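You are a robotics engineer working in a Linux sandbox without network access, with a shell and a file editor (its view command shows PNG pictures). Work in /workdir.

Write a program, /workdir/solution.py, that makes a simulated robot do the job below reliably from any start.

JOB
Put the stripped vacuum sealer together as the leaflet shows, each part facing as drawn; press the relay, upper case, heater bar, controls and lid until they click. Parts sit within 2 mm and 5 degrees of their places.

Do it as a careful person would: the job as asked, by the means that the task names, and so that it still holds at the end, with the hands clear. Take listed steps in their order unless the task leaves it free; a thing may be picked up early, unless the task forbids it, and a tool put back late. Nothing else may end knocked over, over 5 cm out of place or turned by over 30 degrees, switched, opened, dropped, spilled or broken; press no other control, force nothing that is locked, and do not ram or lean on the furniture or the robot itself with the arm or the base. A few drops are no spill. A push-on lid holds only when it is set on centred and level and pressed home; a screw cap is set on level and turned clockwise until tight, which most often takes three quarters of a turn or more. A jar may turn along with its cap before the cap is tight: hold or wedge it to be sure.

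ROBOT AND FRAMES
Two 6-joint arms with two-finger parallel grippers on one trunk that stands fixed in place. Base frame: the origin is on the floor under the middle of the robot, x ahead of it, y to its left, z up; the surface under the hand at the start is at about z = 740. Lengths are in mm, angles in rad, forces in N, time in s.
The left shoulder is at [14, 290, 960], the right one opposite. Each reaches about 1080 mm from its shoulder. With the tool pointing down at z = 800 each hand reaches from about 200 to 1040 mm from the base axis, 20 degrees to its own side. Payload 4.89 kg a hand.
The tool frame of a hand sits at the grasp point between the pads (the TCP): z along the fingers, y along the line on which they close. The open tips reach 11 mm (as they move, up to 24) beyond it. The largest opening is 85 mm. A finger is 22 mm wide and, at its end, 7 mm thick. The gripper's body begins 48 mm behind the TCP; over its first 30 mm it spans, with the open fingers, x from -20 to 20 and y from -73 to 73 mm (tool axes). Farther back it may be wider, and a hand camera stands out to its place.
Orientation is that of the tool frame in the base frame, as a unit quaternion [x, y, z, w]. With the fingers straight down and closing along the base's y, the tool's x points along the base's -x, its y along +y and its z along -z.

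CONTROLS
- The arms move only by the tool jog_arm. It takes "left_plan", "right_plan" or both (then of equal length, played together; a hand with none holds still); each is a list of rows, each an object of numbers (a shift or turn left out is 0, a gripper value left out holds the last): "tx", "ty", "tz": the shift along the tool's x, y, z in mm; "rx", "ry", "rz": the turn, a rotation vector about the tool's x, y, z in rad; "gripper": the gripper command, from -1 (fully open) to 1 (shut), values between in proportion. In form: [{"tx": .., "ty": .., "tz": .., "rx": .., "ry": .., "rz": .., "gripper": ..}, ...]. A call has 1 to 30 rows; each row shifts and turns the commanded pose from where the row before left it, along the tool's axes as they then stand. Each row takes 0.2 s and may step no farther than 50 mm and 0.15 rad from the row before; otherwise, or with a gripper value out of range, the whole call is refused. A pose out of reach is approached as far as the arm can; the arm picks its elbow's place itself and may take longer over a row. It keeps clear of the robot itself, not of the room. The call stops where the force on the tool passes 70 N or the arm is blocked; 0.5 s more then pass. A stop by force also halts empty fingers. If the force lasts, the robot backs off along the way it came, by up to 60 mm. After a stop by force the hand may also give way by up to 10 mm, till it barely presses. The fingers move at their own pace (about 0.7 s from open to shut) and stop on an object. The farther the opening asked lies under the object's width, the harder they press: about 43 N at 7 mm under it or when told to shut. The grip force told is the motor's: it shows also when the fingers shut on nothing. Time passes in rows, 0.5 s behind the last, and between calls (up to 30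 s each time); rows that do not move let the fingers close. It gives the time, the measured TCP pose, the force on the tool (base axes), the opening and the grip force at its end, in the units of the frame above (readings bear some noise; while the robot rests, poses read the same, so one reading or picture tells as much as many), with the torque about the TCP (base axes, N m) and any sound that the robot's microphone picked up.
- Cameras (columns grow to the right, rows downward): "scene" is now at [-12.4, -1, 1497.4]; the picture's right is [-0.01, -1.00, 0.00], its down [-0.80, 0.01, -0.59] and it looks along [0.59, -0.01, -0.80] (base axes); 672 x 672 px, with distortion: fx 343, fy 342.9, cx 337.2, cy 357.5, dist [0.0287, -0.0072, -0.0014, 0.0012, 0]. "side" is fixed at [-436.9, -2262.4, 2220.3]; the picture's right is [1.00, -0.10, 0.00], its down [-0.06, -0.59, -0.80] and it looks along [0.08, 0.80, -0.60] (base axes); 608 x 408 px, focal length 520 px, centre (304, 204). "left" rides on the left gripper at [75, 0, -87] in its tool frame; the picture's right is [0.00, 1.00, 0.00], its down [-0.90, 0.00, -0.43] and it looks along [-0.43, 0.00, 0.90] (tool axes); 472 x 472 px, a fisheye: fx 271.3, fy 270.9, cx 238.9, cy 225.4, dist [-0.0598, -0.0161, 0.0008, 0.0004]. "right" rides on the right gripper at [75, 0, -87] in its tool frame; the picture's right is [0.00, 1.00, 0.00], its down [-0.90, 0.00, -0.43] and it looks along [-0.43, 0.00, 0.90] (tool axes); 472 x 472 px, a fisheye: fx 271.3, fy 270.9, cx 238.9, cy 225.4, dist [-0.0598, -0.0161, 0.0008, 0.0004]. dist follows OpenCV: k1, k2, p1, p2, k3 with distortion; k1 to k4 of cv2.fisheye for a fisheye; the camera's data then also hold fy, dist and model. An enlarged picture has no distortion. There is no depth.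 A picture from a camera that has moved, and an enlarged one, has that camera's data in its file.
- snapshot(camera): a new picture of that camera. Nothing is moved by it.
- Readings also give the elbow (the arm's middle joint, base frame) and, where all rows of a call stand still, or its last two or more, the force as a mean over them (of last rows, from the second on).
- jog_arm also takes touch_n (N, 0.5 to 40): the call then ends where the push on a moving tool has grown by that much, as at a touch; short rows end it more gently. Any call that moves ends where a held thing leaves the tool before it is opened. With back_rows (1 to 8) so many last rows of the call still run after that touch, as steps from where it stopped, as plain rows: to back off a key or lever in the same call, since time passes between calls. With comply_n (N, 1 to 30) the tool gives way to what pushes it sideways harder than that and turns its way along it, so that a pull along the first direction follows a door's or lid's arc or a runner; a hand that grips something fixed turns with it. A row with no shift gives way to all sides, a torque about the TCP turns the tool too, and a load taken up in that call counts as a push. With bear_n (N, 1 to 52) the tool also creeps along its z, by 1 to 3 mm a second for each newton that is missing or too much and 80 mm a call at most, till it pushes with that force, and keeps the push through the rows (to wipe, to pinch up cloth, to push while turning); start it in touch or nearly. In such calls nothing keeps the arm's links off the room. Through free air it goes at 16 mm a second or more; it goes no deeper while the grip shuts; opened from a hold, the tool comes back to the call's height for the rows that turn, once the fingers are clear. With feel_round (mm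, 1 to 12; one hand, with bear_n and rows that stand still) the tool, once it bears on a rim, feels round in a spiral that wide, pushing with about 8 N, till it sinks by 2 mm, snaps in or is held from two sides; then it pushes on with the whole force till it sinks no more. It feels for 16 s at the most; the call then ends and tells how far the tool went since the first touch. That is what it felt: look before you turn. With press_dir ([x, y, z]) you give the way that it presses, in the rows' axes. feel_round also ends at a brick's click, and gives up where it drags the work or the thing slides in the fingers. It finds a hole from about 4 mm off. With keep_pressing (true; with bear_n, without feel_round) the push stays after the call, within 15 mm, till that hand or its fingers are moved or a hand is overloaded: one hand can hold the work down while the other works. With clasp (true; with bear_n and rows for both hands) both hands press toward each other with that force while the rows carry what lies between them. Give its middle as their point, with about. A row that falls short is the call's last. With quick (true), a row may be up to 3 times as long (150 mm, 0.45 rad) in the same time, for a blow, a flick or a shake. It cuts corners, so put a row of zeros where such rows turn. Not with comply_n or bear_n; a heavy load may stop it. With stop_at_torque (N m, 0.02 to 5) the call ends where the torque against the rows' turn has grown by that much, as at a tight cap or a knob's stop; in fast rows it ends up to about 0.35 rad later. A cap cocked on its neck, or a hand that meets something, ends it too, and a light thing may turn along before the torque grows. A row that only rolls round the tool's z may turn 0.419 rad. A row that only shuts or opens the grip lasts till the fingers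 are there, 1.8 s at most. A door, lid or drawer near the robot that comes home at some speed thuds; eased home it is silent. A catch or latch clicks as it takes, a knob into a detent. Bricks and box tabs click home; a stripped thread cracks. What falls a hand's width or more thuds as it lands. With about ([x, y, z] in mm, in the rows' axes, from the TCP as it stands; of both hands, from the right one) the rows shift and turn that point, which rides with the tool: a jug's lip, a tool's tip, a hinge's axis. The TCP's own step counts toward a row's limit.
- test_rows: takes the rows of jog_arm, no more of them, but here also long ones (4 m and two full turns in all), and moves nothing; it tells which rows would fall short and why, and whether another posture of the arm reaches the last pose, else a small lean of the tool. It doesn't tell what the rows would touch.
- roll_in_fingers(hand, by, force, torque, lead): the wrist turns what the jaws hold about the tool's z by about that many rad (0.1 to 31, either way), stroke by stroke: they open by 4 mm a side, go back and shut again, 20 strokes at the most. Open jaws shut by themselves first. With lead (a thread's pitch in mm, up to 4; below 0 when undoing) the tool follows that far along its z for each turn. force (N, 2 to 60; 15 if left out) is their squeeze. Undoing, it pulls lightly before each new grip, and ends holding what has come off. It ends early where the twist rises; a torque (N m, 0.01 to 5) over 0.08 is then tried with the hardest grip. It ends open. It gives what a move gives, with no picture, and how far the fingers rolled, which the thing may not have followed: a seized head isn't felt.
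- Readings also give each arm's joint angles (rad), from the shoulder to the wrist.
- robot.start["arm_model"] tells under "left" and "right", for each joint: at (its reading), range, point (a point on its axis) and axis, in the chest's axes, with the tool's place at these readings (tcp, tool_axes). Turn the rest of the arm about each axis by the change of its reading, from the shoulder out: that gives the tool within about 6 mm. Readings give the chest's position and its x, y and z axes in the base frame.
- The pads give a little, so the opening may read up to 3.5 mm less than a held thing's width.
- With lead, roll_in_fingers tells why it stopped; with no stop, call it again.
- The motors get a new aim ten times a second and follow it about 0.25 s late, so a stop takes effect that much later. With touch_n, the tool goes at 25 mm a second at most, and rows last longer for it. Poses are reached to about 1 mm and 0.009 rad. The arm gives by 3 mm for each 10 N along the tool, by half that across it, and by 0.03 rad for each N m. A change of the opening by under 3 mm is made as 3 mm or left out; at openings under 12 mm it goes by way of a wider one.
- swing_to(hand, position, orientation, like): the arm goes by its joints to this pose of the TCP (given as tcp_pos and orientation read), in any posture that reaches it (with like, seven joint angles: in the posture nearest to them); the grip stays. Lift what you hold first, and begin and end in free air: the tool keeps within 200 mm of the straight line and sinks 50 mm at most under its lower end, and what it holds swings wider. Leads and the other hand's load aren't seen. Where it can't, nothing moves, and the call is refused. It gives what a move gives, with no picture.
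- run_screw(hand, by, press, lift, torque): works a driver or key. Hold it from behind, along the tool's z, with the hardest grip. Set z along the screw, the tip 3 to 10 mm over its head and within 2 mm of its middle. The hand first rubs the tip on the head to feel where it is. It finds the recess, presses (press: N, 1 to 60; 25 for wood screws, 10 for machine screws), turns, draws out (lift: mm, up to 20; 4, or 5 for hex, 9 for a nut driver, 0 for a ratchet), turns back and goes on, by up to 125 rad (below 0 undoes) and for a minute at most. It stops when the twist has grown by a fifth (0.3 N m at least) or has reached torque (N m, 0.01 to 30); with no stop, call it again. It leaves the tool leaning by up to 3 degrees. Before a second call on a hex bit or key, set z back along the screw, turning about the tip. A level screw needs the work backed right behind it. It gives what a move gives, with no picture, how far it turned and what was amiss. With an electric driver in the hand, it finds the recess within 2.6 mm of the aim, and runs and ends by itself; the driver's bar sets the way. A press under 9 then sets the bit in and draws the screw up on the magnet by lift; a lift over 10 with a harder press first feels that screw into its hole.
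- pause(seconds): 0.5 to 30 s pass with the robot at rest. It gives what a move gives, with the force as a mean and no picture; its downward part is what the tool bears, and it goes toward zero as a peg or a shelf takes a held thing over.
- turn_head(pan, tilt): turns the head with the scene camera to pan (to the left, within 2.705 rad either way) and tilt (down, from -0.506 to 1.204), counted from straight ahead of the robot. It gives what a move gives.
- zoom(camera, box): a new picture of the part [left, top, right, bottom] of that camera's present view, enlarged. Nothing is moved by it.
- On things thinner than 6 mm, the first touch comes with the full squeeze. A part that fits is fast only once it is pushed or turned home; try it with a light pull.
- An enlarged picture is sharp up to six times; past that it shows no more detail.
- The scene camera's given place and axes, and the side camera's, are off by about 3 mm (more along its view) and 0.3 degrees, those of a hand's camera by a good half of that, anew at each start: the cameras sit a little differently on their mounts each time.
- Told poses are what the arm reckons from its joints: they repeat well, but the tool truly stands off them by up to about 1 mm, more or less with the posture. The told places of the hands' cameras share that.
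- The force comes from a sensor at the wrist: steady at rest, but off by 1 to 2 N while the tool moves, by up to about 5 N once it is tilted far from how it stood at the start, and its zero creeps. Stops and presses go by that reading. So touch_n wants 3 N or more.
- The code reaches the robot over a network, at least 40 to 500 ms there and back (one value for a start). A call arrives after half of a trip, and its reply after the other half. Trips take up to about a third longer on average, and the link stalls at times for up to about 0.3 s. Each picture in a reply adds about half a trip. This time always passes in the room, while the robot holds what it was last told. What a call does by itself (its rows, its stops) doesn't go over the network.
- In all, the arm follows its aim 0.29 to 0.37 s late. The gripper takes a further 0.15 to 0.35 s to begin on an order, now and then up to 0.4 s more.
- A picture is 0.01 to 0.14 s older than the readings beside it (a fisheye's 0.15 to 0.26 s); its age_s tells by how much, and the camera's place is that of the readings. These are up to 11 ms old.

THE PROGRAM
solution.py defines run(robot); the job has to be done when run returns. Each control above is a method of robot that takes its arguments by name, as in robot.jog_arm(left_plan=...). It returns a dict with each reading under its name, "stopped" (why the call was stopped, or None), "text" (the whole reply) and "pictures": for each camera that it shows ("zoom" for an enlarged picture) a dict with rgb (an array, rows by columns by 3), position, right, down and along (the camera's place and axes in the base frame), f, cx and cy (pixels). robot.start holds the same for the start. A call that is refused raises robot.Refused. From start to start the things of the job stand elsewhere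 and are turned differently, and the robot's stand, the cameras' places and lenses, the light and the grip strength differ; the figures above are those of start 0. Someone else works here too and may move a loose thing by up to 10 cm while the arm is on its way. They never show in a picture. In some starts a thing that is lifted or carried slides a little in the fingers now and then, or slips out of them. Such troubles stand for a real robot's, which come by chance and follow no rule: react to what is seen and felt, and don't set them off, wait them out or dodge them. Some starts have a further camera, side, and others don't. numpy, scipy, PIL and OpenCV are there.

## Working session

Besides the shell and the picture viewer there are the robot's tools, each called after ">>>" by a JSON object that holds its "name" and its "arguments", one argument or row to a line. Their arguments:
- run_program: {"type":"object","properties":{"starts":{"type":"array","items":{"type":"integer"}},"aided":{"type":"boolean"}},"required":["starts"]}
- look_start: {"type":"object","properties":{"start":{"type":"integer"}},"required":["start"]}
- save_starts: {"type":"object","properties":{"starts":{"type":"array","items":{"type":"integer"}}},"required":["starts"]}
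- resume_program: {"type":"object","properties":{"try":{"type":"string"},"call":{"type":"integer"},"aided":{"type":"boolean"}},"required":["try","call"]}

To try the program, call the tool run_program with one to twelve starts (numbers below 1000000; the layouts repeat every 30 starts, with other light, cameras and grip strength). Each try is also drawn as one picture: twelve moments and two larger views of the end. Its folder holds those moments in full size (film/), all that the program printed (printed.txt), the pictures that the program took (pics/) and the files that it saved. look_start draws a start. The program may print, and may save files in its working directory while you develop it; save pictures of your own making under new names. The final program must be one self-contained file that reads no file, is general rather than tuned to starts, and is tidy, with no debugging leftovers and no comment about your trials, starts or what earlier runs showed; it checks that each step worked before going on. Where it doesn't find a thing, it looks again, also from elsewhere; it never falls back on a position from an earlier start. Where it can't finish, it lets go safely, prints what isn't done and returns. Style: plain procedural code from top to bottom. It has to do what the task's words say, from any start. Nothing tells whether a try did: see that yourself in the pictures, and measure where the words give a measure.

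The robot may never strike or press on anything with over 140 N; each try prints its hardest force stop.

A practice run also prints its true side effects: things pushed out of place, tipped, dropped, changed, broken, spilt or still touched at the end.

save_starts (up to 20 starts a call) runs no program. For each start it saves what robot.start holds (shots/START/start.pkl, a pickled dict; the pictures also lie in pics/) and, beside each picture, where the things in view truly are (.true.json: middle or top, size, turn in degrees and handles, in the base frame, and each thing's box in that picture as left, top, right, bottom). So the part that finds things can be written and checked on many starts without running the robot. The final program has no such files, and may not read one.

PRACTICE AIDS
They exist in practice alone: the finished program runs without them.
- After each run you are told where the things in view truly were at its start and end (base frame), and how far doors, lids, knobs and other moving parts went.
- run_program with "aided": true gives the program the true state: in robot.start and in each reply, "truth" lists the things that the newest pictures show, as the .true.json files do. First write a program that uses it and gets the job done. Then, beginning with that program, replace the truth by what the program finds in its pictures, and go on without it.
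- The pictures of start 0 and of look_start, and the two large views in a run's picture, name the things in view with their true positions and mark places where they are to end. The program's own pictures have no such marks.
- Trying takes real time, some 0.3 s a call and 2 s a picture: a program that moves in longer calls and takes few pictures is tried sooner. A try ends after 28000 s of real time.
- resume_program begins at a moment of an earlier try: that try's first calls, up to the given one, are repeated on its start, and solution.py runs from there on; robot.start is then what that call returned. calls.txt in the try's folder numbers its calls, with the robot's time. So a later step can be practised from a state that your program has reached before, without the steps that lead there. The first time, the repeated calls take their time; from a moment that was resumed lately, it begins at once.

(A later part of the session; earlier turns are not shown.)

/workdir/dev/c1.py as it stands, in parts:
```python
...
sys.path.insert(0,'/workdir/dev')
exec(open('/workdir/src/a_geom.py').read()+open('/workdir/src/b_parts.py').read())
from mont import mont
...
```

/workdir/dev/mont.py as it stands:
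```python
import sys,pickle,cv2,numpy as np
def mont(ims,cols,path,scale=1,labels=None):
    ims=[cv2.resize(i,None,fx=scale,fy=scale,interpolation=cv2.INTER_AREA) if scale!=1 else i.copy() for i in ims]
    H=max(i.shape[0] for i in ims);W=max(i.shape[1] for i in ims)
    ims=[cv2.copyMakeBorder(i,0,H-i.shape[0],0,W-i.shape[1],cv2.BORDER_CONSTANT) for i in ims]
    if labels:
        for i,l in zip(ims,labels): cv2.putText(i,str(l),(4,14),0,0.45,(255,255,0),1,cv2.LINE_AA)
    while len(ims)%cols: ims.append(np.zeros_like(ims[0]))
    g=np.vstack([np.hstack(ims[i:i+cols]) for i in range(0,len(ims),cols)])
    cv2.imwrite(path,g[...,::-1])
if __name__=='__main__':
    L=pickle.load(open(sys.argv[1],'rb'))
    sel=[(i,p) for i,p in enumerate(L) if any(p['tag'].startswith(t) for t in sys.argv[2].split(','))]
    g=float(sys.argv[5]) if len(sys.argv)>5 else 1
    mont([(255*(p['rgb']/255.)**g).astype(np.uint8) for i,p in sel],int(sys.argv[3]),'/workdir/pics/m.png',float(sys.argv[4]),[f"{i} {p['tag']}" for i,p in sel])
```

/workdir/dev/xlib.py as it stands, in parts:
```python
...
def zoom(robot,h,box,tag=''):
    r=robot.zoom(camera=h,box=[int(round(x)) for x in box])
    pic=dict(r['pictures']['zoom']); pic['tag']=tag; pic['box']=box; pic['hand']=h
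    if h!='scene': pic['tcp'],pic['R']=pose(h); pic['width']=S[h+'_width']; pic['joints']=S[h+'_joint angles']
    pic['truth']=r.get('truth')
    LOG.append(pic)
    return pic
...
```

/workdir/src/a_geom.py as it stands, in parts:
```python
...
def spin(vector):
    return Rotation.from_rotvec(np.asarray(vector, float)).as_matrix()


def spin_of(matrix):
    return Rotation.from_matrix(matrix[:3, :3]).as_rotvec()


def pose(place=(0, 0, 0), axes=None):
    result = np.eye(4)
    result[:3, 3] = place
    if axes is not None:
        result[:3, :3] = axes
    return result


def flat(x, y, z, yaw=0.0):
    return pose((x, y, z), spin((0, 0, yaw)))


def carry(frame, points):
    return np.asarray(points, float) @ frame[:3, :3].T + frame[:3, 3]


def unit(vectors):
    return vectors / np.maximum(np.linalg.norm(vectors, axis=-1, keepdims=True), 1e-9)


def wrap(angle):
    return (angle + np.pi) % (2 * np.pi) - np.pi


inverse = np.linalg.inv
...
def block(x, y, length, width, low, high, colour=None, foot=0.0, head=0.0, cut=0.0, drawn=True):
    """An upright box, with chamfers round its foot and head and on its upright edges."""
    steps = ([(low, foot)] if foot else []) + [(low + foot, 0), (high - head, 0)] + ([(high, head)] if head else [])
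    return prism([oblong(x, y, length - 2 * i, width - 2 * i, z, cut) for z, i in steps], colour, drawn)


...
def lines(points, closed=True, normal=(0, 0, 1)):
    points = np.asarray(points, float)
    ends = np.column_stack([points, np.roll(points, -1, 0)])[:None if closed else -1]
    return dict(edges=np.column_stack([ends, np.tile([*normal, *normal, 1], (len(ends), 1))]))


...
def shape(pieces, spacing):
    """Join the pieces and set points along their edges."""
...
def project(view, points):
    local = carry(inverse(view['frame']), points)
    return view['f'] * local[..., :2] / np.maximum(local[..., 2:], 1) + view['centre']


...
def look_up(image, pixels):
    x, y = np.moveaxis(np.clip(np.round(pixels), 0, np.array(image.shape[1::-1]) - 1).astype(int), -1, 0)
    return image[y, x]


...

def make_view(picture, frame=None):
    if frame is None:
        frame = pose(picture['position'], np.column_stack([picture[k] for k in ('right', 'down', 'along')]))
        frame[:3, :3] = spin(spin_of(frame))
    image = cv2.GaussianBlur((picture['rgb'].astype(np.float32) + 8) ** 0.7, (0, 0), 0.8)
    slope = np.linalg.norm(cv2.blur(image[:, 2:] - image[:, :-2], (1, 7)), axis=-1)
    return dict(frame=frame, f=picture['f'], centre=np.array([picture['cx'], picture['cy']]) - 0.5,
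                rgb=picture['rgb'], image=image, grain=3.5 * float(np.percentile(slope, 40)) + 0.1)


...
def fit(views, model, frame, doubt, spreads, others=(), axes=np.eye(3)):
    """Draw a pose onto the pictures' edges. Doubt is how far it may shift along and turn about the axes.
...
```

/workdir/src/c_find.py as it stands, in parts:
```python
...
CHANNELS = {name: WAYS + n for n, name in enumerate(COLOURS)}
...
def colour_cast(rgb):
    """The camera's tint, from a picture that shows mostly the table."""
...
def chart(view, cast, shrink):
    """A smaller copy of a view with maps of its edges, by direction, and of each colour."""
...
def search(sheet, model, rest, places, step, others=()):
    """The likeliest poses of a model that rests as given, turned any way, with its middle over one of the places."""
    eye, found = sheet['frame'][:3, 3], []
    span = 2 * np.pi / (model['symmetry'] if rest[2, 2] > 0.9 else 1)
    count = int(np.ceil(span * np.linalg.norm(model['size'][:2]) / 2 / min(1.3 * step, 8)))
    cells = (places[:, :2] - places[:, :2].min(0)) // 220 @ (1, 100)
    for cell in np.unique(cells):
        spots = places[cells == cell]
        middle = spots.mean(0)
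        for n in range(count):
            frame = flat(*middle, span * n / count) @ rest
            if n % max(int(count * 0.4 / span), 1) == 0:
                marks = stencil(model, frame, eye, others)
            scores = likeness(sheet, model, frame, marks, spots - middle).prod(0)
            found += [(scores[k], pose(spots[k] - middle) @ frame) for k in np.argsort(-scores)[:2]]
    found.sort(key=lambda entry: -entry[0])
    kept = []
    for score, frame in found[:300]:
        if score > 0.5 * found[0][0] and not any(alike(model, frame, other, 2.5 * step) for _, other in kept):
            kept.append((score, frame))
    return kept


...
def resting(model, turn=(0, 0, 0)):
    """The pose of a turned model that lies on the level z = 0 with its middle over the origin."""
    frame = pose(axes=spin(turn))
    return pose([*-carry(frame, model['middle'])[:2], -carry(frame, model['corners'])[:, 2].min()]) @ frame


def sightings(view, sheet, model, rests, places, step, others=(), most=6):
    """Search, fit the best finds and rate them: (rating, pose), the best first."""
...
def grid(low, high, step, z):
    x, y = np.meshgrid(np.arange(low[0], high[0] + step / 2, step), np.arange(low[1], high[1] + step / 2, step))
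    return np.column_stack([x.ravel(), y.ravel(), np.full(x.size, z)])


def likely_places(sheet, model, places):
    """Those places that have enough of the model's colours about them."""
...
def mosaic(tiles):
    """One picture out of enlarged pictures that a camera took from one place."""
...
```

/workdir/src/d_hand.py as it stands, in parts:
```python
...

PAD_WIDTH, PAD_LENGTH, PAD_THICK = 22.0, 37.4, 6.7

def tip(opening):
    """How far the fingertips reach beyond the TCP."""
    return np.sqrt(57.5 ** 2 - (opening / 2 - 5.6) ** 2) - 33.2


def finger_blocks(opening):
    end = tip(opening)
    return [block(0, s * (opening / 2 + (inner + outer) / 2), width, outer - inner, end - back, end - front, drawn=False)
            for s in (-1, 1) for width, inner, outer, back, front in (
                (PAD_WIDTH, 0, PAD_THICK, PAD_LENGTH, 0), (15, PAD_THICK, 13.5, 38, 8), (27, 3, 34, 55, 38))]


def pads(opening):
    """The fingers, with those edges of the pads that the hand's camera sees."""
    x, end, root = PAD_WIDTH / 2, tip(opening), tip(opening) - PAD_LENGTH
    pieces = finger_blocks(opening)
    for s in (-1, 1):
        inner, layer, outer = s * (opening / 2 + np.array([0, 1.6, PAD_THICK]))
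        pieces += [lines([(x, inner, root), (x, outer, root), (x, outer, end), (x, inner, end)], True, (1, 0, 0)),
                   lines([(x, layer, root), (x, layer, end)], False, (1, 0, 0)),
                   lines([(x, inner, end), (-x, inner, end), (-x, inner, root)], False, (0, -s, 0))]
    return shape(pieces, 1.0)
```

View /workdir/pics/m.png

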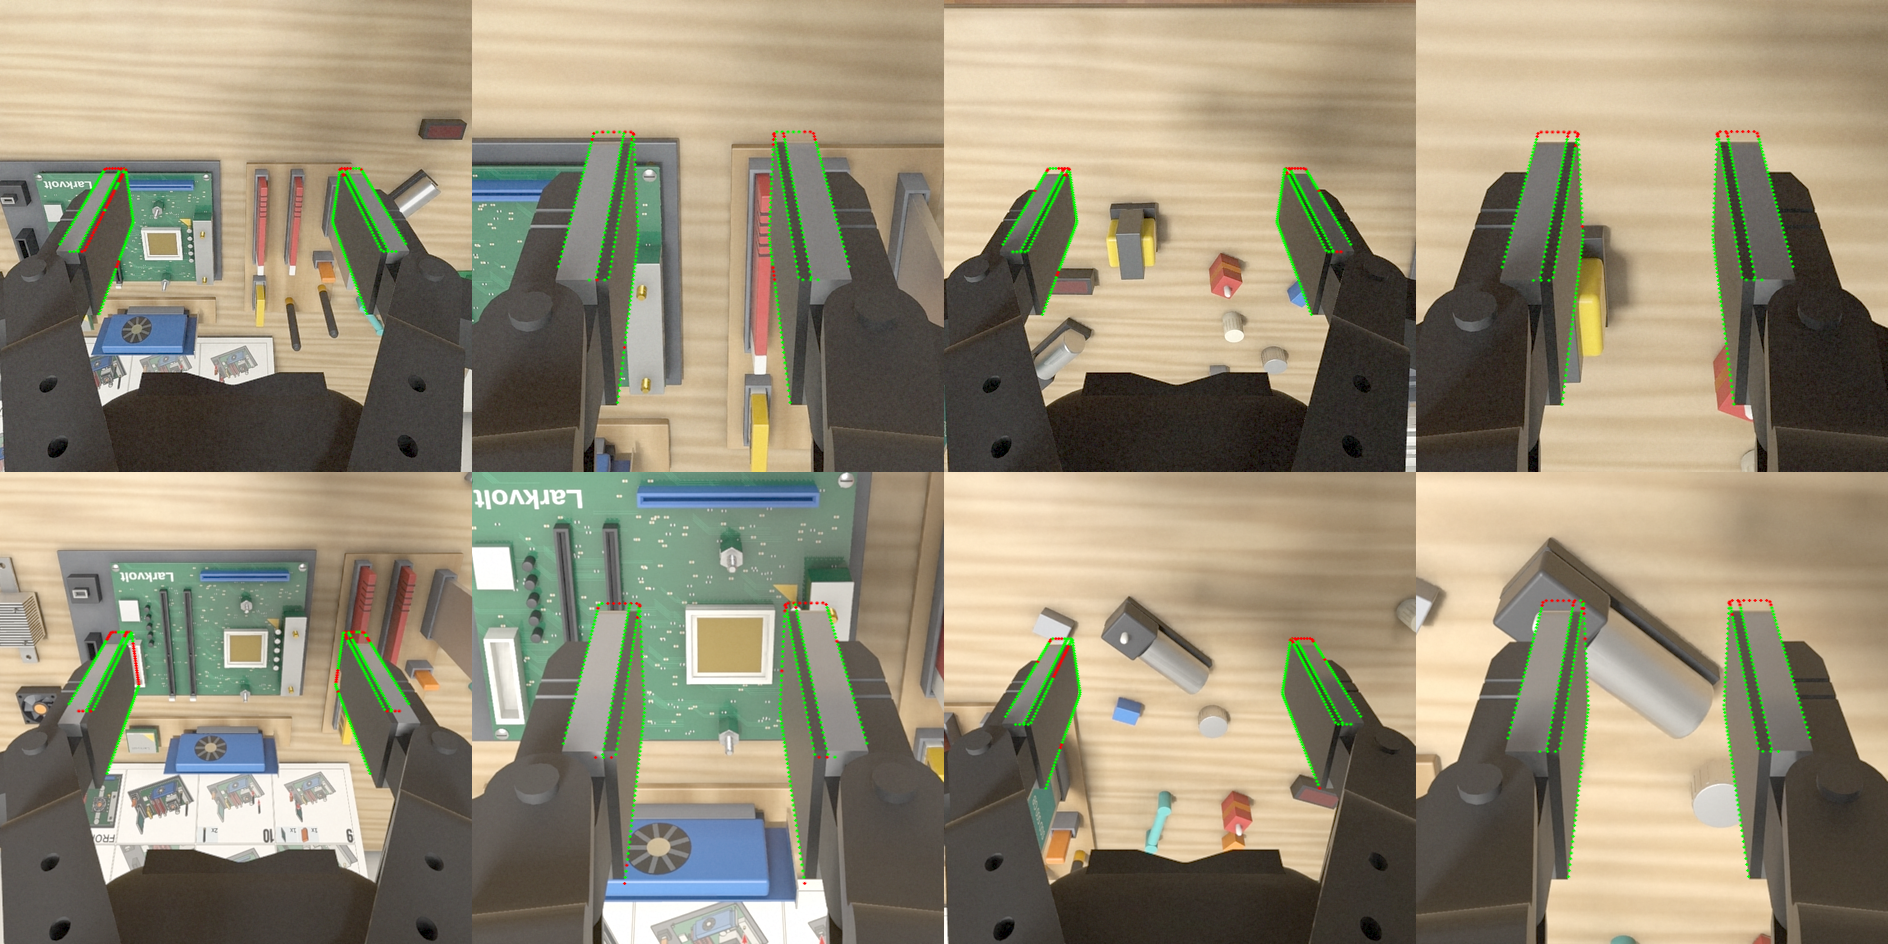

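```bash
cd /workdir && python3 - <<'E'
s=open('src/d_hand.py').read()
a=s.index('def pads(')
s=s[:a]+'''def pads(opening):
    """The fingers, with those edges of the pads that the hand's camera sees."""
    x, end, root = PAD_WIDTH / 2, tip(opening), tip(opening) - PAD_LENGTH
    bend, (a, b) = end - PAD_CORNER, (x, end) - PAD_CORNER * np.array([0.13, 0.5])
    pieces = finger_blocks(opening)
    for s in (-1, 1):
        inner, layer, outer = s * (opening / 2 + np.array([0, 1.6, PAD_THICK]))
        pieces += [lines([(x, y, root), (x, y, bend)], False, (1, 0, 0)) for y in (inner, layer, outer)]
        pieces += 3 * [lines([(x, inner, root), (x, outer, root)], False, (1, 0, 0)),
                       lines([(x, inner, b - (x - a) * 1.73), (x, outer, b - (x - a) * 1.73)], False, (1, 0, 0))]
        pieces += [lines([(x - PAD_CORNER, inner, end), (PAD_CORNER - x, inner, end)], False, (0, -s, 0)),
                   lines([(-x, inner, bend), (-x, inner, root)], False, (0, -s, 0))]
    return shape(pieces, 1.0)
'''
s=s.replace("PAD_WIDTH, PAD_LENGTH, PAD_THICK = 22.0, 37.4, 6.7","PAD_WIDTH, PAD_LENGTH, PAD_THICK, PAD_CORNER = 22.0, 37.4, 6.7, 4.0")
open('src/d_hand.py','w').write(s)
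E
cat > dev/c4.py <<'E'
from lib import *
import lib
D=[]
for s in range(10):
    L=pickle.load(open(f'runs/007_start{s}/log.pkl','rb'))
    for h in ('left','right'):
        out=[]
        for p in [p for p in L if p['tag'].startswith('pads') and p['hand']==h]:
            v=make_view(p);T=pose(p['tcp'],p['R']);m=pads(p['width']);C=v['frame'][:3,:3]
            ray=unit(carry(T,m['middle'])-v['frame'][:3,3]);up=np.cross(ray,C[:,0])
            F,mer=max((fit([v],m,pose(a*C[:,0]+b*up)@T,[2.5]*3+[.003]*3,(1.2,.8,.6,.4,.25,.15,.1)) for a in(-3,0,3) for b in (-4,-2,0,2,4)),key=lambda r:r[1])
            E=inverse(T)@F;d=F[:3,3]-T[:3,3]
            out.append('%5.1f %5.1f %5.1f %.2f'%(d@C[:,0],d@up,d@ray,mer));D.append((v,p['width'],F,[d@C[:,0],d@up,d@ray]))
        print(s,h[0],' | '.join(out))
print(np.mean([d[3] for d in D],0))
def score():
    r=[fit([v],pads(w),F,[2.5]*3+[.003]*3,(.3,.2,.1,.1)) for v,w,F,_ in D[::3]]
    return np.mean([x[1] for x in r])
for k,ds in (('PAD_CORNER',(-1,-.5,0,.5,1)),('PAD_THICK',(-.3,-.15,0,.15,.3)),('PAD_WIDTH',(-.5,0,.5)),('PAD_LENGTH',(-.5,0,.5))):
    v0=getattr(lib,k);o=[]
    for d in ds: setattr(lib,k,v0+d);o.append('%.2f:%.3f'%(v0+d,score()))
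    setattr(lib,k,v0);print(k,o)
E
time python3 dev/c4.py
```

```text
0 l  -0.1   3.1  -0.9 0.93 |  -0.1   3.1  -1.3 0.94 |  -0.3   3.0  -0.9 0.95 |  -0.3   3.0  -0.7 0.96
0 r  -0.3   0.9   0.3 0.87 |  -0.3   1.2  -0.2 0.87 |  -0.0   0.9  -0.5 0.92 |  -0.0   0.9  -0.9 0.90
1 l  -0.5   2.3   0.0 0.93 |  -0.5   2.9  -1.3 0.89 |  -0.1   2.7   0.3 0.94 |  -0.2   2.8  -0.6 0.93
1 r   0.9   3.1  -1.4 0.76 |   0.9   3.2  -2.2 0.85 |   1.1   2.9  -1.4 0.87 |   1.1   2.8  -0.8 0.94
2 l   0.9   0.0   0.1 0.89 |   0.9   0.0   0.0 0.92 |   0.3   0.0   0.3 0.90 |   0.4   0.1  -0.2 0.92
2 r  -0.0  -1.1   1.0 0.84 |  -0.1  -1.2   1.0 0.90 |   0.3  -1.1   0.6 0.91 |   0.2  -1.2   1.3 0.95
3 l   1.2  -1.0  -0.7 0.92 |   1.1  -0.9  -2.2 0.85 |   1.1  -0.8  -1.4 0.91 |   1.0  -1.0  -0.8 0.96
3 r   0.4   0.7  -1.2 0.82 |   0.4   0.8  -1.9 0.88 |   0.7   1.3  -1.6 0.87 |   0.6   1.6  -3.4 0.83
4 l   1.1   1.4   0.8 0.91 |   1.0   1.7  -0.2 0.88 |   0.6   1.5   0.5 0.92 |   0.6   1.5   0.8 0.96
4 r   0.2   0.8  -3.0 0.90 |   0.2   0.8  -3.9 0.91 |   0.4   1.5  -3.6 0.92 |   0.3   1.5  -4.7 0.87
5 l   0.7   2.6  -1.2 0.95 |   0.6   2.5  -0.9 0.95 |   0.4   2.7  -0.9 0.96 |   0.3   2.6  -0.8 0.98
5 r   2.1   0.3  -2.8 0.88 |   2.1   0.2  -3.3 0.91 |   2.4   0.6  -3.4 0.86 |   2.3   0.2  -2.8 0.94
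6 l   1.0   0.5   2.9 0.89 |   0.9   0.5   2.6 0.92 |   0.8   0.6   3.1 0.90 |   0.7   0.8   2.2 0.89
6 r   1.9  -0.9  -2.6 0.91 |   1.9  -1.0  -2.9 0.92 |   1.9  -0.5  -2.8 0.90 |   1.7  -5.0   2.1 0.69
7 l   1.2  -0.2  -2.0 0.93 |   1.2  -0.2  -2.0 0.94 |   1.2  -0.1  -2.1 0.89 |   1.2  -0.0  -3.0 0.90
7 r   0.2   0.6   1.8 0.85 |   0.2  -0.5   2.0 0.84 |   0.7   0.8   0.8 0.93 |   0.7   0.7   1.5 0.94
8 l   1.2  -0.9   1.1 0.93 |   1.1  -0.9   1.3 0.92 |   1.2  -0.6   0.9 0.95 |   1.1  -0.3   0.5 0.92
8 r  -0.7   0.2   1.3 0.83 |  -0.7  -0.6   2.6 0.87 |  -0.9   0.6   1.0 0.93 |  -1.0   0.7   0.6 0.93
9 l   0.4   0.9  -0.2 0.91 |   0.3   1.0  -1.0 0.90 |   0.7   0.9  -0.7 0.91 |   0.7   0.8  -0.4 0.97
9 r   0.7   1.1  -1.2 0.85 |   0.7   1.0  -1.3 0.88 |   1.0   1.2  -1.5 0.89 |   1.0   1.2  -2.0 0.91
[ 0.63  0.75 -0.6 ]
PAD_CORNER ['3.00:0.875', '3.50:0.899', '4.00:0.914', '4.50:0.922', '5.00:0.919']
PAD_THICK ['6.40:0.864', '6.55:0.911', '6.70:0.914', '6.85:0.873', '7.00:0.825']
PAD_WIDTH ['21.50:0.914', '22.00:0.914', '22.50:0.878']
PAD_LENGTH ['36.90:0.918', '37.40:0.914', '37.90:0.893']
real	0m27.247s
user	0m26.970s
sys	0m0.168s
```

```bash
cd /workdir && cat > src/d_hand.py <<'E'


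# ---------------------------------------------------------------- the hand and arm
# The hand's shape is given in its tool frame.

SIDE = {'left': 1, 'right': -1}
PAD_WIDTH, PAD_LENGTH, PAD_THICK, PAD_CORNER = 21.8, 37.2, 6.62, 4.6


def tip(opening):
    """How far the fingertips reach beyond the TCP."""
    return np.sqrt(57.5 ** 2 - (opening / 2 - 5.6) ** 2) - 33.2


def hand_boxes(opening):
    """Pads, their backs, knuckles, links, palm, body and camera, each as (x, y, length, width, low, high)."""
    end, half = tip(opening), opening / 2
    finger = [(PAD_WIDTH, half, half + PAD_THICK, end - PAD_LENGTH, end),
              (15, half + PAD_THICK, half + 13.5, end - 38, end - 8),
              (27, half + 3, half + 34, end - 55, end - 38), (38, 0.6 * half + 3, 70, -100, end - 55)]
    return ([(0, s * (inner + outer) / 2, length, outer - inner, low, high)
             for s in (-1, 1) for length, inner, outer, low, high in finger]
            + [(0, 0, 40, 60, -92, -48), (0, 0, 76, 76, -200, -92), (80, 0, 38, 30, -125, -83)])


def hand_model(opening):
    """The fingers, with those edges of the pads that the hand's camera sees."""
    x, end, root = PAD_WIDTH / 2, tip(opening), tip(opening) - PAD_LENGTH
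    bend, rim = end - PAD_CORNER, end - 0.725 * PAD_CORNER
    pieces = [block(*box, drawn=False) for box in hand_boxes(opening)[:-2]]
    for s in (-1, 1):
        inner, layer, outer = s * (opening / 2 + np.array([0, 1.6, PAD_THICK]))
        pieces += [lines([(x, y, root), (x, y, bend)], False, (1, 0, 0)) for y in (inner, layer, outer)]
        pieces += 3 * [lines([(x, inner, z), (x, outer, z)], False, (1, 0, 0)) for z in (root, rim)]
        pieces += [lines([(x - PAD_CORNER, inner, end), (PAD_CORNER - x, inner, end)], False, (0, -s, 0)),
                   lines([(-x, inner, bend), (-x, inner, root)], False, (0, -s, 0))]
    return shape(pieces, 1.0)


def box_points(middle, size, spacing):
    steps = [np.linspace(-0.5, 0.5, int(extent / spacing) + 2) for extent in size]
    shares = np.stack(np.meshgrid(*steps), -1).reshape(-1, 3)
    return middle + size * shares[np.abs(shares).max(1) == 0.5]


def hand_points(opening):
    return np.vstack([box_points(np.array([x, y, (low + high) / 2]), np.array([length, width, high - low]),
                                 8 if high > 0 else 25) for x, y, length, width, low, high in hand_boxes(opening)])


def tool_pose(place, yaw, tilt=0.0):
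    """A pose with the fingers down, closing along a level line; a positive tilt raises the camera's side."""
    return pose(place, spin((0, 0, yaw)) @ np.diag([-1.0, 1, -1]) @ spin((0, tilt, 0)))


def yaw_and_tilt(frame):
    return np.arctan2(-frame[0, 1], frame[1, 1]), np.arctan2(frame[2, 0], -frame[2, 2])


def wrist(hand, frame):
    """For a tool pose: the wrist's three joints, how far the arm is stretched, and the last joint's roll."""
    base = np.array([60, 420 * SIDE[hand], 960])
    outer = frame[:3, 3] - 242 * frame[:3, 2]
    out = (outer - base)[:2]
    heading = np.arctan2(out[1], out[0]) + SIDE[hand] * np.arcsin(133.3 / max(np.linalg.norm(out), 134))
    across = np.array([-np.sin(heading), np.cos(heading), 0])
    axis = unit(np.cross(frame[:3, 2], across))
    inner = outer - 100 * axis
    forearm = inner + 133.3 * SIDE[hand] * across
    return dict(joints=np.array([outer, inner, forearm]), stretch=np.linalg.norm(forearm - base),
                roll=np.arctan2(-axis @ frame[:3, 1], -axis @ frame[:3, 0]))


def between(hand, start, end, pace, turn):
    """Evenly spaced poses up to the end pose; the yaw goes round the way that the wrist allows."""
    (yaw, tilt), (last_yaw, last_tilt) = yaw_and_tilt(start), yaw_and_tilt(end)
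    swing = wrap(last_yaw - yaw)
    swing += 2 * np.pi * np.round((wrist(hand, end)['roll'] - wrist(hand, start)['roll'] - swing) / (2 * np.pi))
    shift = end[:3, 3] - start[:3, 3]
    count = int(max(np.linalg.norm(shift) / pace, np.hypot(swing, last_tilt - tilt) / turn)) + 1
    return [tool_pose(start[:3, 3] + share * shift, yaw + share * swing, tilt + share * (last_tilt - tilt))
            for share in np.arange(1, count) / count] + [end]


def rows_through(hand, start, frames, pace, turn):
    path = [start]
    for frame in frames:
        path += between(hand, path[-1], frame, pace, turn)
    steps = [inverse(a) @ b for a, b in zip(path, path[1:])]
    return [dict(zip(('tx', 'ty', 'tz', 'rx', 'ry', 'rz'), map(float, np.r_[step[:3, 3], spin_of(step)])))
            for step in steps]


# ---------------------------------------------------------------- moving and looking
# The job is a dict that holds the robot, its newest readings and all that has been found out.


class Hitch(Exception):
    """A step did not come off and has to be taken again."""


def here(job, hand):
    return pose(job['read'][hand + '_tcp_pos'], Rotation.from_quat(job['read'][hand + '_orientation']).as_matrix())


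def aimed(job, hand):
    """The hand's pose, with the orientation that it was last given unless it has strayed from that."""
    now = here(job, hand)
    if np.linalg.norm(spin_of(job['aim'][hand].T @ now[:3, :3])) > 0.025:
        job['aim'][hand] = now[:3, :3]
    return pose(now[:3, 3], job['aim'][hand])


def width(job, hand):
    return job['read'][hand + '_width']


def raised(frame, by):
    return flat(0, 0, by) @ frame


def jog(job, hand, rows, **options):
    """Play the rows; tells why they were stopped, if they were."""
    for first in range(0, len(rows), 30):
        reply = job['robot'].jog_arm(**{hand + '_plan': rows[first:first + 30]}, **options)
        job['read'].update(reply)
        job['clicks'] += 'click' in reply['text']
        if reply['stopped']:
            return reply['stopped']
    return None


def finger_row(opening):
    return dict(gripper=float(np.clip(1 - opening / 42.5, -1, 1)))


def grip(job, hand, opening):
    jog(job, hand, [finger_row(opening)])


def move(job, hand, frames, opening=None, pace=45, settle=False, **options):
    rows = rows_through(hand, aimed(job, hand), frames, pace, 0.13)
    if opening is not None:
        rows[0].update(finger_row(opening))
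    stopped = jog(job, hand, rows + [{}] * (2 * settle), **options)
    if not stopped:
        job['aim'][hand] = frames[-1][:3, :3]
    return stopped


def shift(job, hand, by, **options):
    """Go straight by whole millimetres, which is the step in which the arm settles."""
    return move(job, hand, [pose(np.round(by)) @ aimed(job, hand)], **options)


def trim(job, hand, frame, point=(0, 0, 0), **options):
    """A small move to a pose in the arm's own steps, which brings a point of the tool frame nearest to its place."""
    now, start = here(job, hand), aimed(job, hand)
    turn = spin(np.round(spin_of(frame @ inverse(now)) / TURN_STEP) * TURN_STEP)
    by = carry(frame, point) - turn @ now[:3, :3] @ point - now[:3, 3]
    return move(job, hand, [pose(start[:3, 3] + np.round(by), turn @ start[:3, :3])], **options)


TURN_STEP = np.radians(0.5)


def in_reach(job, hand, frames):
    rows = rows_through(hand, aimed(job, hand), frames, 250, 0.7)
    try:
        return 'fall short' not in job['robot'].test_rows(**{hand + '_plan': rows})['text']
    except job['robot'].Refused:
        return False


def lens_pixels(lens, camera, points):
    """Where points lie in a camera's whole, distorted picture."""
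    local = carry(inverse(camera), points).reshape(-1, 1, 3)
    local[..., 2] = np.maximum(local[..., 2], 1)
    matrix = np.array([[lens['f'], 0, lens['cx']], [0, lens.get('fy', lens['f']), lens['cy']], [0, 0, 1]])
    model = cv2.fisheye if lens.get('model') == 'fisheye' else cv2
    bend = np.array(lens.get('dist', np.zeros(4)), float)
    return model.projectPoints(local, np.zeros(3), np.zeros(3), matrix, bend)[0][:, 0]


def enlarge(job, camera, middle, side):
    size = np.array(job['lens'][camera]['rgb'].shape[1::-1])
    side = int(np.clip(side, size.min() / 6 + 1, 0.72 * size.min()))
    left, top = (int(n) for n in np.clip(middle - side / 2, 0, size - side))
    return job['robot'].zoom(camera=camera, box=[left, top, left + side, top + side])['pictures']['zoom']


def look(job, hand, points, margin):
    """An enlarged view from the hand's camera that takes in the points and a margin round them."""
    camera = here(job, hand) @ job['mount'][hand]
    spread = np.vstack([points + margin * way for way in ((1, 0, 0), (-1, 0, 0), (0, 1, 0), (0, -1, 0))])
    lens = job['lens'][hand]
    pixels = np.clip(lens_pixels(lens, camera, spread), 0, lens['rgb'].shape[1::-1])
    low, high = pixels.min(0), pixels.max(0)
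    return make_view(enlarge(job, hand, (low + high) / 2, max(high - low)), camera)


def fingers(job, hand):
    return hand_model(width(job, hand)), here(job, hand)


def calibrate(job, hand):
    """Find where the hand's camera truly sits by looking at the pads, and its tint by looking at the table."""
    picture = job['lens'][hand] = job['robot'].snapshot(camera=hand)['pictures'][hand]
    job['mount'][hand] = told = inverse(here(job, hand)) @ camera_frame(picture)
    job['cast'][hand] = colour_cast(picture['rgb'][40:240, 100:-100])
    model, tool = fingers(job, hand)
    views = [look(job, hand, carry(tool, model['points'][s * model['points'][:, 1] > 0]), 5) for s in (-1, 1)]
    found, merit = max((fit(views, model, tool @ pose(offset), [2.5] * 3 + [0.003] * 3, (1.2, 0.8, 0.5, 0.3, 0.2, 0.1))
                        for offset in box_points(np.zeros(3), np.array([4.0, 4, 6]), 3.5)), key=lambda entry: entry[1])
    if merit > 0.7:
        job['mount'][hand] = inverse(found) @ tool @ told
    return merit > 0.7
E
python3 - <<'E'
s=open('/workdir/src/a_geom.py').read()
s=s.replace("""def make_view(picture, frame=None):
    if frame is None:
        frame = pose(picture['position'], np.column_stack([picture[k] for k in ('right', 'down', 'along')]))
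        frame[:3, :3] = spin(spin_of(frame))
""","""def camera_frame(picture):
    return pose(picture['position'], spin(spin_of(np.column_stack([picture[k] for k in ('right', 'down', 'along')]))))


def make_view(picture, frame):
""")
open('/workdir/src/a_geom.py','w').write(s)
E
cat > src/e_table.py <<'E'


# ---------------------------------------------------------------- what lies on the table
# A thing is a dict with its kind and its pose, which is None while it is lost.

TABLE = 740.0
NEAR, FAR, CELL = np.array([220, -700]), np.array([1080, 760]), 4
PARKS = {'high': (470, 330, 1220), 'aside': (420, 660, 1030)}
QUARTER = np.pi / 2
TURNS = [(0, 0, 0), (QUARTER, 0, 0), (0, QUARTER, 0), (np.pi, 0, 0)]
USUAL_TURN = {'relay': TURNS[1], 'catch': TURNS[2]}


def model_of(job, thing):
    return job['built'] if thing is job['case'] else MODELS[thing['kind']]


def middle_of(job, thing):
    return carry(thing['pose'], model_of(job, thing)['middle'])


def placed_things(job, but=None):
    return [thing for thing in [job['case'], *job['loose']] if thing is not but and thing['pose'] is not None]


def gaps(model, frame, points):
    """How far points lie outside a model's bounding box."""
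    return (np.abs(carry(inverse(frame), points) - model['middle']) - model['size'] / 2).max(-1)


def clutter_under(job, points):
    return look_up(job['clutter'], (points[..., :2] + job['slant'] - NEAR) / CELL)


def crowding(job, points, but=None):
    """How much points run into or come near other things; 0 where they are well clear."""
    cost = np.clip(TABLE + clutter_under(job, points) + 5 - points[:, 2], 0, 40)
    cost = 0.05 * cost[clutter_under(job, points) > 0].sum() + 20 * np.maximum(TABLE + 0.5 - points[:, 2], 0).sum()
    for thing in placed_things(job, but):
        cost += 0.05 * (np.clip(7 - gaps(model_of(job, thing), thing['pose'], points), 0, 12) ** 2).sum()
    return cost


def strain(job, hand, frame):
    """How near a tool pose brings the arm to its limits or its wrist to the table; 0 where it is at ease."""
    arm = wrist(hand, frame)
    low = TABLE + 110 + clutter_under(job, arm['joints']) - arm['joints'][:, 2]
    return (5 * max(arm['stretch'] - 795, 0) + 2000 * max(abs(arm['roll']) - 2.8, 0)
            + 2 * np.clip(low, 0, 60).sum())


def skyline(job, points, but=None):
    """The height of whatever stands under or just beside each point."""
    heights = TABLE + clutter_under(job, points)
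    for thing in placed_things(job, but):
        corners = carry(thing['pose'], box_points(model_of(job, thing)['middle'], model_of(job, thing)['size'], 1e3))
        level = np.column_stack([points[:, :2], np.full(len(points), corners[:, 2].mean())])
        over = gaps(model_of(job, thing), thing['pose'], level) < 15
        heights[over] = np.maximum(heights[over], corners[:, 2].max())
    return heights


def flight(job, hand, end, load=None, but=None):
    """Poses that lead up, across and down to the end pose, clear of everything; a load is points in the tool frame."""
    start = aimed(job, hand)
    points = hand_points(85 if load is None else width(job, hand))
    points = points if load is None else np.vstack([points, load])
    level = 0
    for frame in [start, *between(hand, start, end, 25, 0.25)]:
        swept = carry(frame, points)
        level = max(level, frame[2, 3] + (skyline(job, swept, but) - swept[:, 2]).max() + (30 if load is None else 14))
    return [raised(frame, max(level - frame[2, 3], 0)) for frame in (start, end)] + [end]


def park(job, hand, place):
    if job['parked'].get(hand) != place:
        x, y, z = PARKS[place]
        start, end = aimed(job, hand), tool_pose((x, SIDE[hand] * y, z), 0)
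        up, over, _ = flight(job, hand, raised(end, -max(z - max(start[2, 3], TABLE + 200), 0)))
        move(job, hand, [up, pose((*(0.6 * up[:2, 3] + 0.4 * end[:2, 3]), over[2, 3]), up[:3, :3]), end], opening=70,
             settle=True)
        job['parked'][hand] = place


def take_turn(job, hand):
    """Get the other hand out of this one's way."""
    for other in SIDE:
        if other != hand:
            park(job, other, 'aside')
    job['parked'][hand] = None


def head_view(job):
    """The whole table as the head's camera sees it."""
    lens = job['lens']['scene']
    pixels = lens_pixels(lens, camera_frame(lens), [(x, y, TABLE) for x in (NEAR[0], FAR[0]) for y in (NEAR[1], FAR[1])])
    low, high = np.maximum(pixels.min(0), 0), np.minimum(pixels.max(0), lens['rgb'].shape[1::-1])
    side = max((high - low) / (4, 2)) + 4
    columns, rows = (np.linspace(low[k] + side / 2, high[k] - side / 2, n) for k, n in enumerate((4, 2)))
    picture = mosaic([enlarge(job, 'scene', np.array([x, y]), side) for y in rows for x in columns])
    return make_view(picture, pose((*-job['slant'], 0)) @ camera_frame(picture))


def map_clutter(job, view, sheet):
    """Bound the height of all that is neither bare table nor a known part. Only leaflets, which lean back, are tall."""
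    strange = (sheet['maps'][CHANNELS['wood'], 1:-1, 1:-1] < 0.25).astype(np.uint8)
    for thing in placed_things(job):
        model = model_of(job, thing)
        corners = carry(thing['pose'], box_points(model['middle'], model['size'] + 10, 1e3))
        cv2.fillConvexPoly(strange, cv2.convexHull(project(sheet, corners).astype(np.int32)), 0)
    strange = cv2.morphologyEx(strange, cv2.MORPH_OPEN, np.ones((3, 3), np.uint8))
    strange = cv2.morphologyEx(strange, cv2.MORPH_CLOSE, np.ones((5, 5), np.uint8))
    cells = grid(NEAR, FAR, CELL, TABLE).reshape(-1, (FAR[0] - NEAR[0]) // CELL + 1, 3) - (*job['slant'], 0)
    layers = np.cumprod([look_up(strange, project(sheet, cells + (0, 0, z))) for z in range(0, 270, 10)], 0)
    count = np.cumsum(layers[0], 1)
    depth = CELL * (count - np.maximum.accumulate(np.where(layers[0], 0, count), 1))
    heights = np.minimum(10 * layers.sum(0), np.maximum(1.7 * depth, 110)).astype(np.float32)
    job['clutter'] = cv2.dilate(heights, np.ones((3, 3), np.uint8))


def survey(job, place='high', wanted=None):
    """With the arms parked, see whether the known things still lie where they did, and search for the others.
    The wanted thing is searched for on any of its sides."""
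    for hand in SIDE:
        park(job, hand, place)
    view = head_view(job)
    sheet = chart(view, job['cast'].setdefault('scene', colour_cast(view['rgb'])), 2)
    places = grid(NEAR + 30, FAR - 30, 4, TABLE)
    finds = []
    for thing in [job['case'], *job['loose']]:
        model, found = model_of(job, thing), []
        step = 4 if model['size'][:2].min() < 100 else 8
        if thing['pose'] is not None:
            middle = middle_of(job, thing)
            rest = pose((-middle[0], -middle[1], -TABLE)) @ thing['pose']
            found = sightings(view, sheet, model, [rest], grid(middle - 12, middle + 12, step, TABLE), step, most=4)
        if not found or found[0][0] < 0.4:
            turns = TURNS if thing is wanted else [USUAL_TURN.get(thing['kind'], TURNS[0])]
            likely = likely_places(sheet, model, places[(places[:, :2] % step < 4).all(1)])
            found += sightings(view, sheet, model, [resting(model, turn) for turn in turns], likely, step, most=10)
        finds += [(rating, thing, frame) for rating, frame in found]
    for thing in placed_things(job):
        thing['pose'] = None
    for rating, thing, frame in sorted(finds, key=lambda find: -find[0]):
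        model = model_of(job, thing)
        middle = carry(frame, model['middle'])
        refuted = any(kind == thing['kind'] and np.linalg.norm(middle - spot) < 15 for kind, spot in job['refuted'])
        taken = any(gaps(model_of(job, other), other['pose'], middle) < 3 or gaps(model, frame, middle_of(job, other)) < 3
                    for other in placed_things(job))
        if thing['pose'] is None and rating > 0.2 and not refuted and not taken:
            thing.update(pose=frame, rating=rating)
    map_clutter(job, view, sheet)
E
python3 - <<'E'
s=open('/workdir/src/c_find.py').read()
s=s.replace("""    eye, found = sheet['frame'][:3, 3], []
""","""    if not len(places):
        return []
    eye, found = sheet['frame'][:3, 3], []
""")
open('/workdir/src/c_find.py','w').write(s)
E
```

```text
(no output)
```

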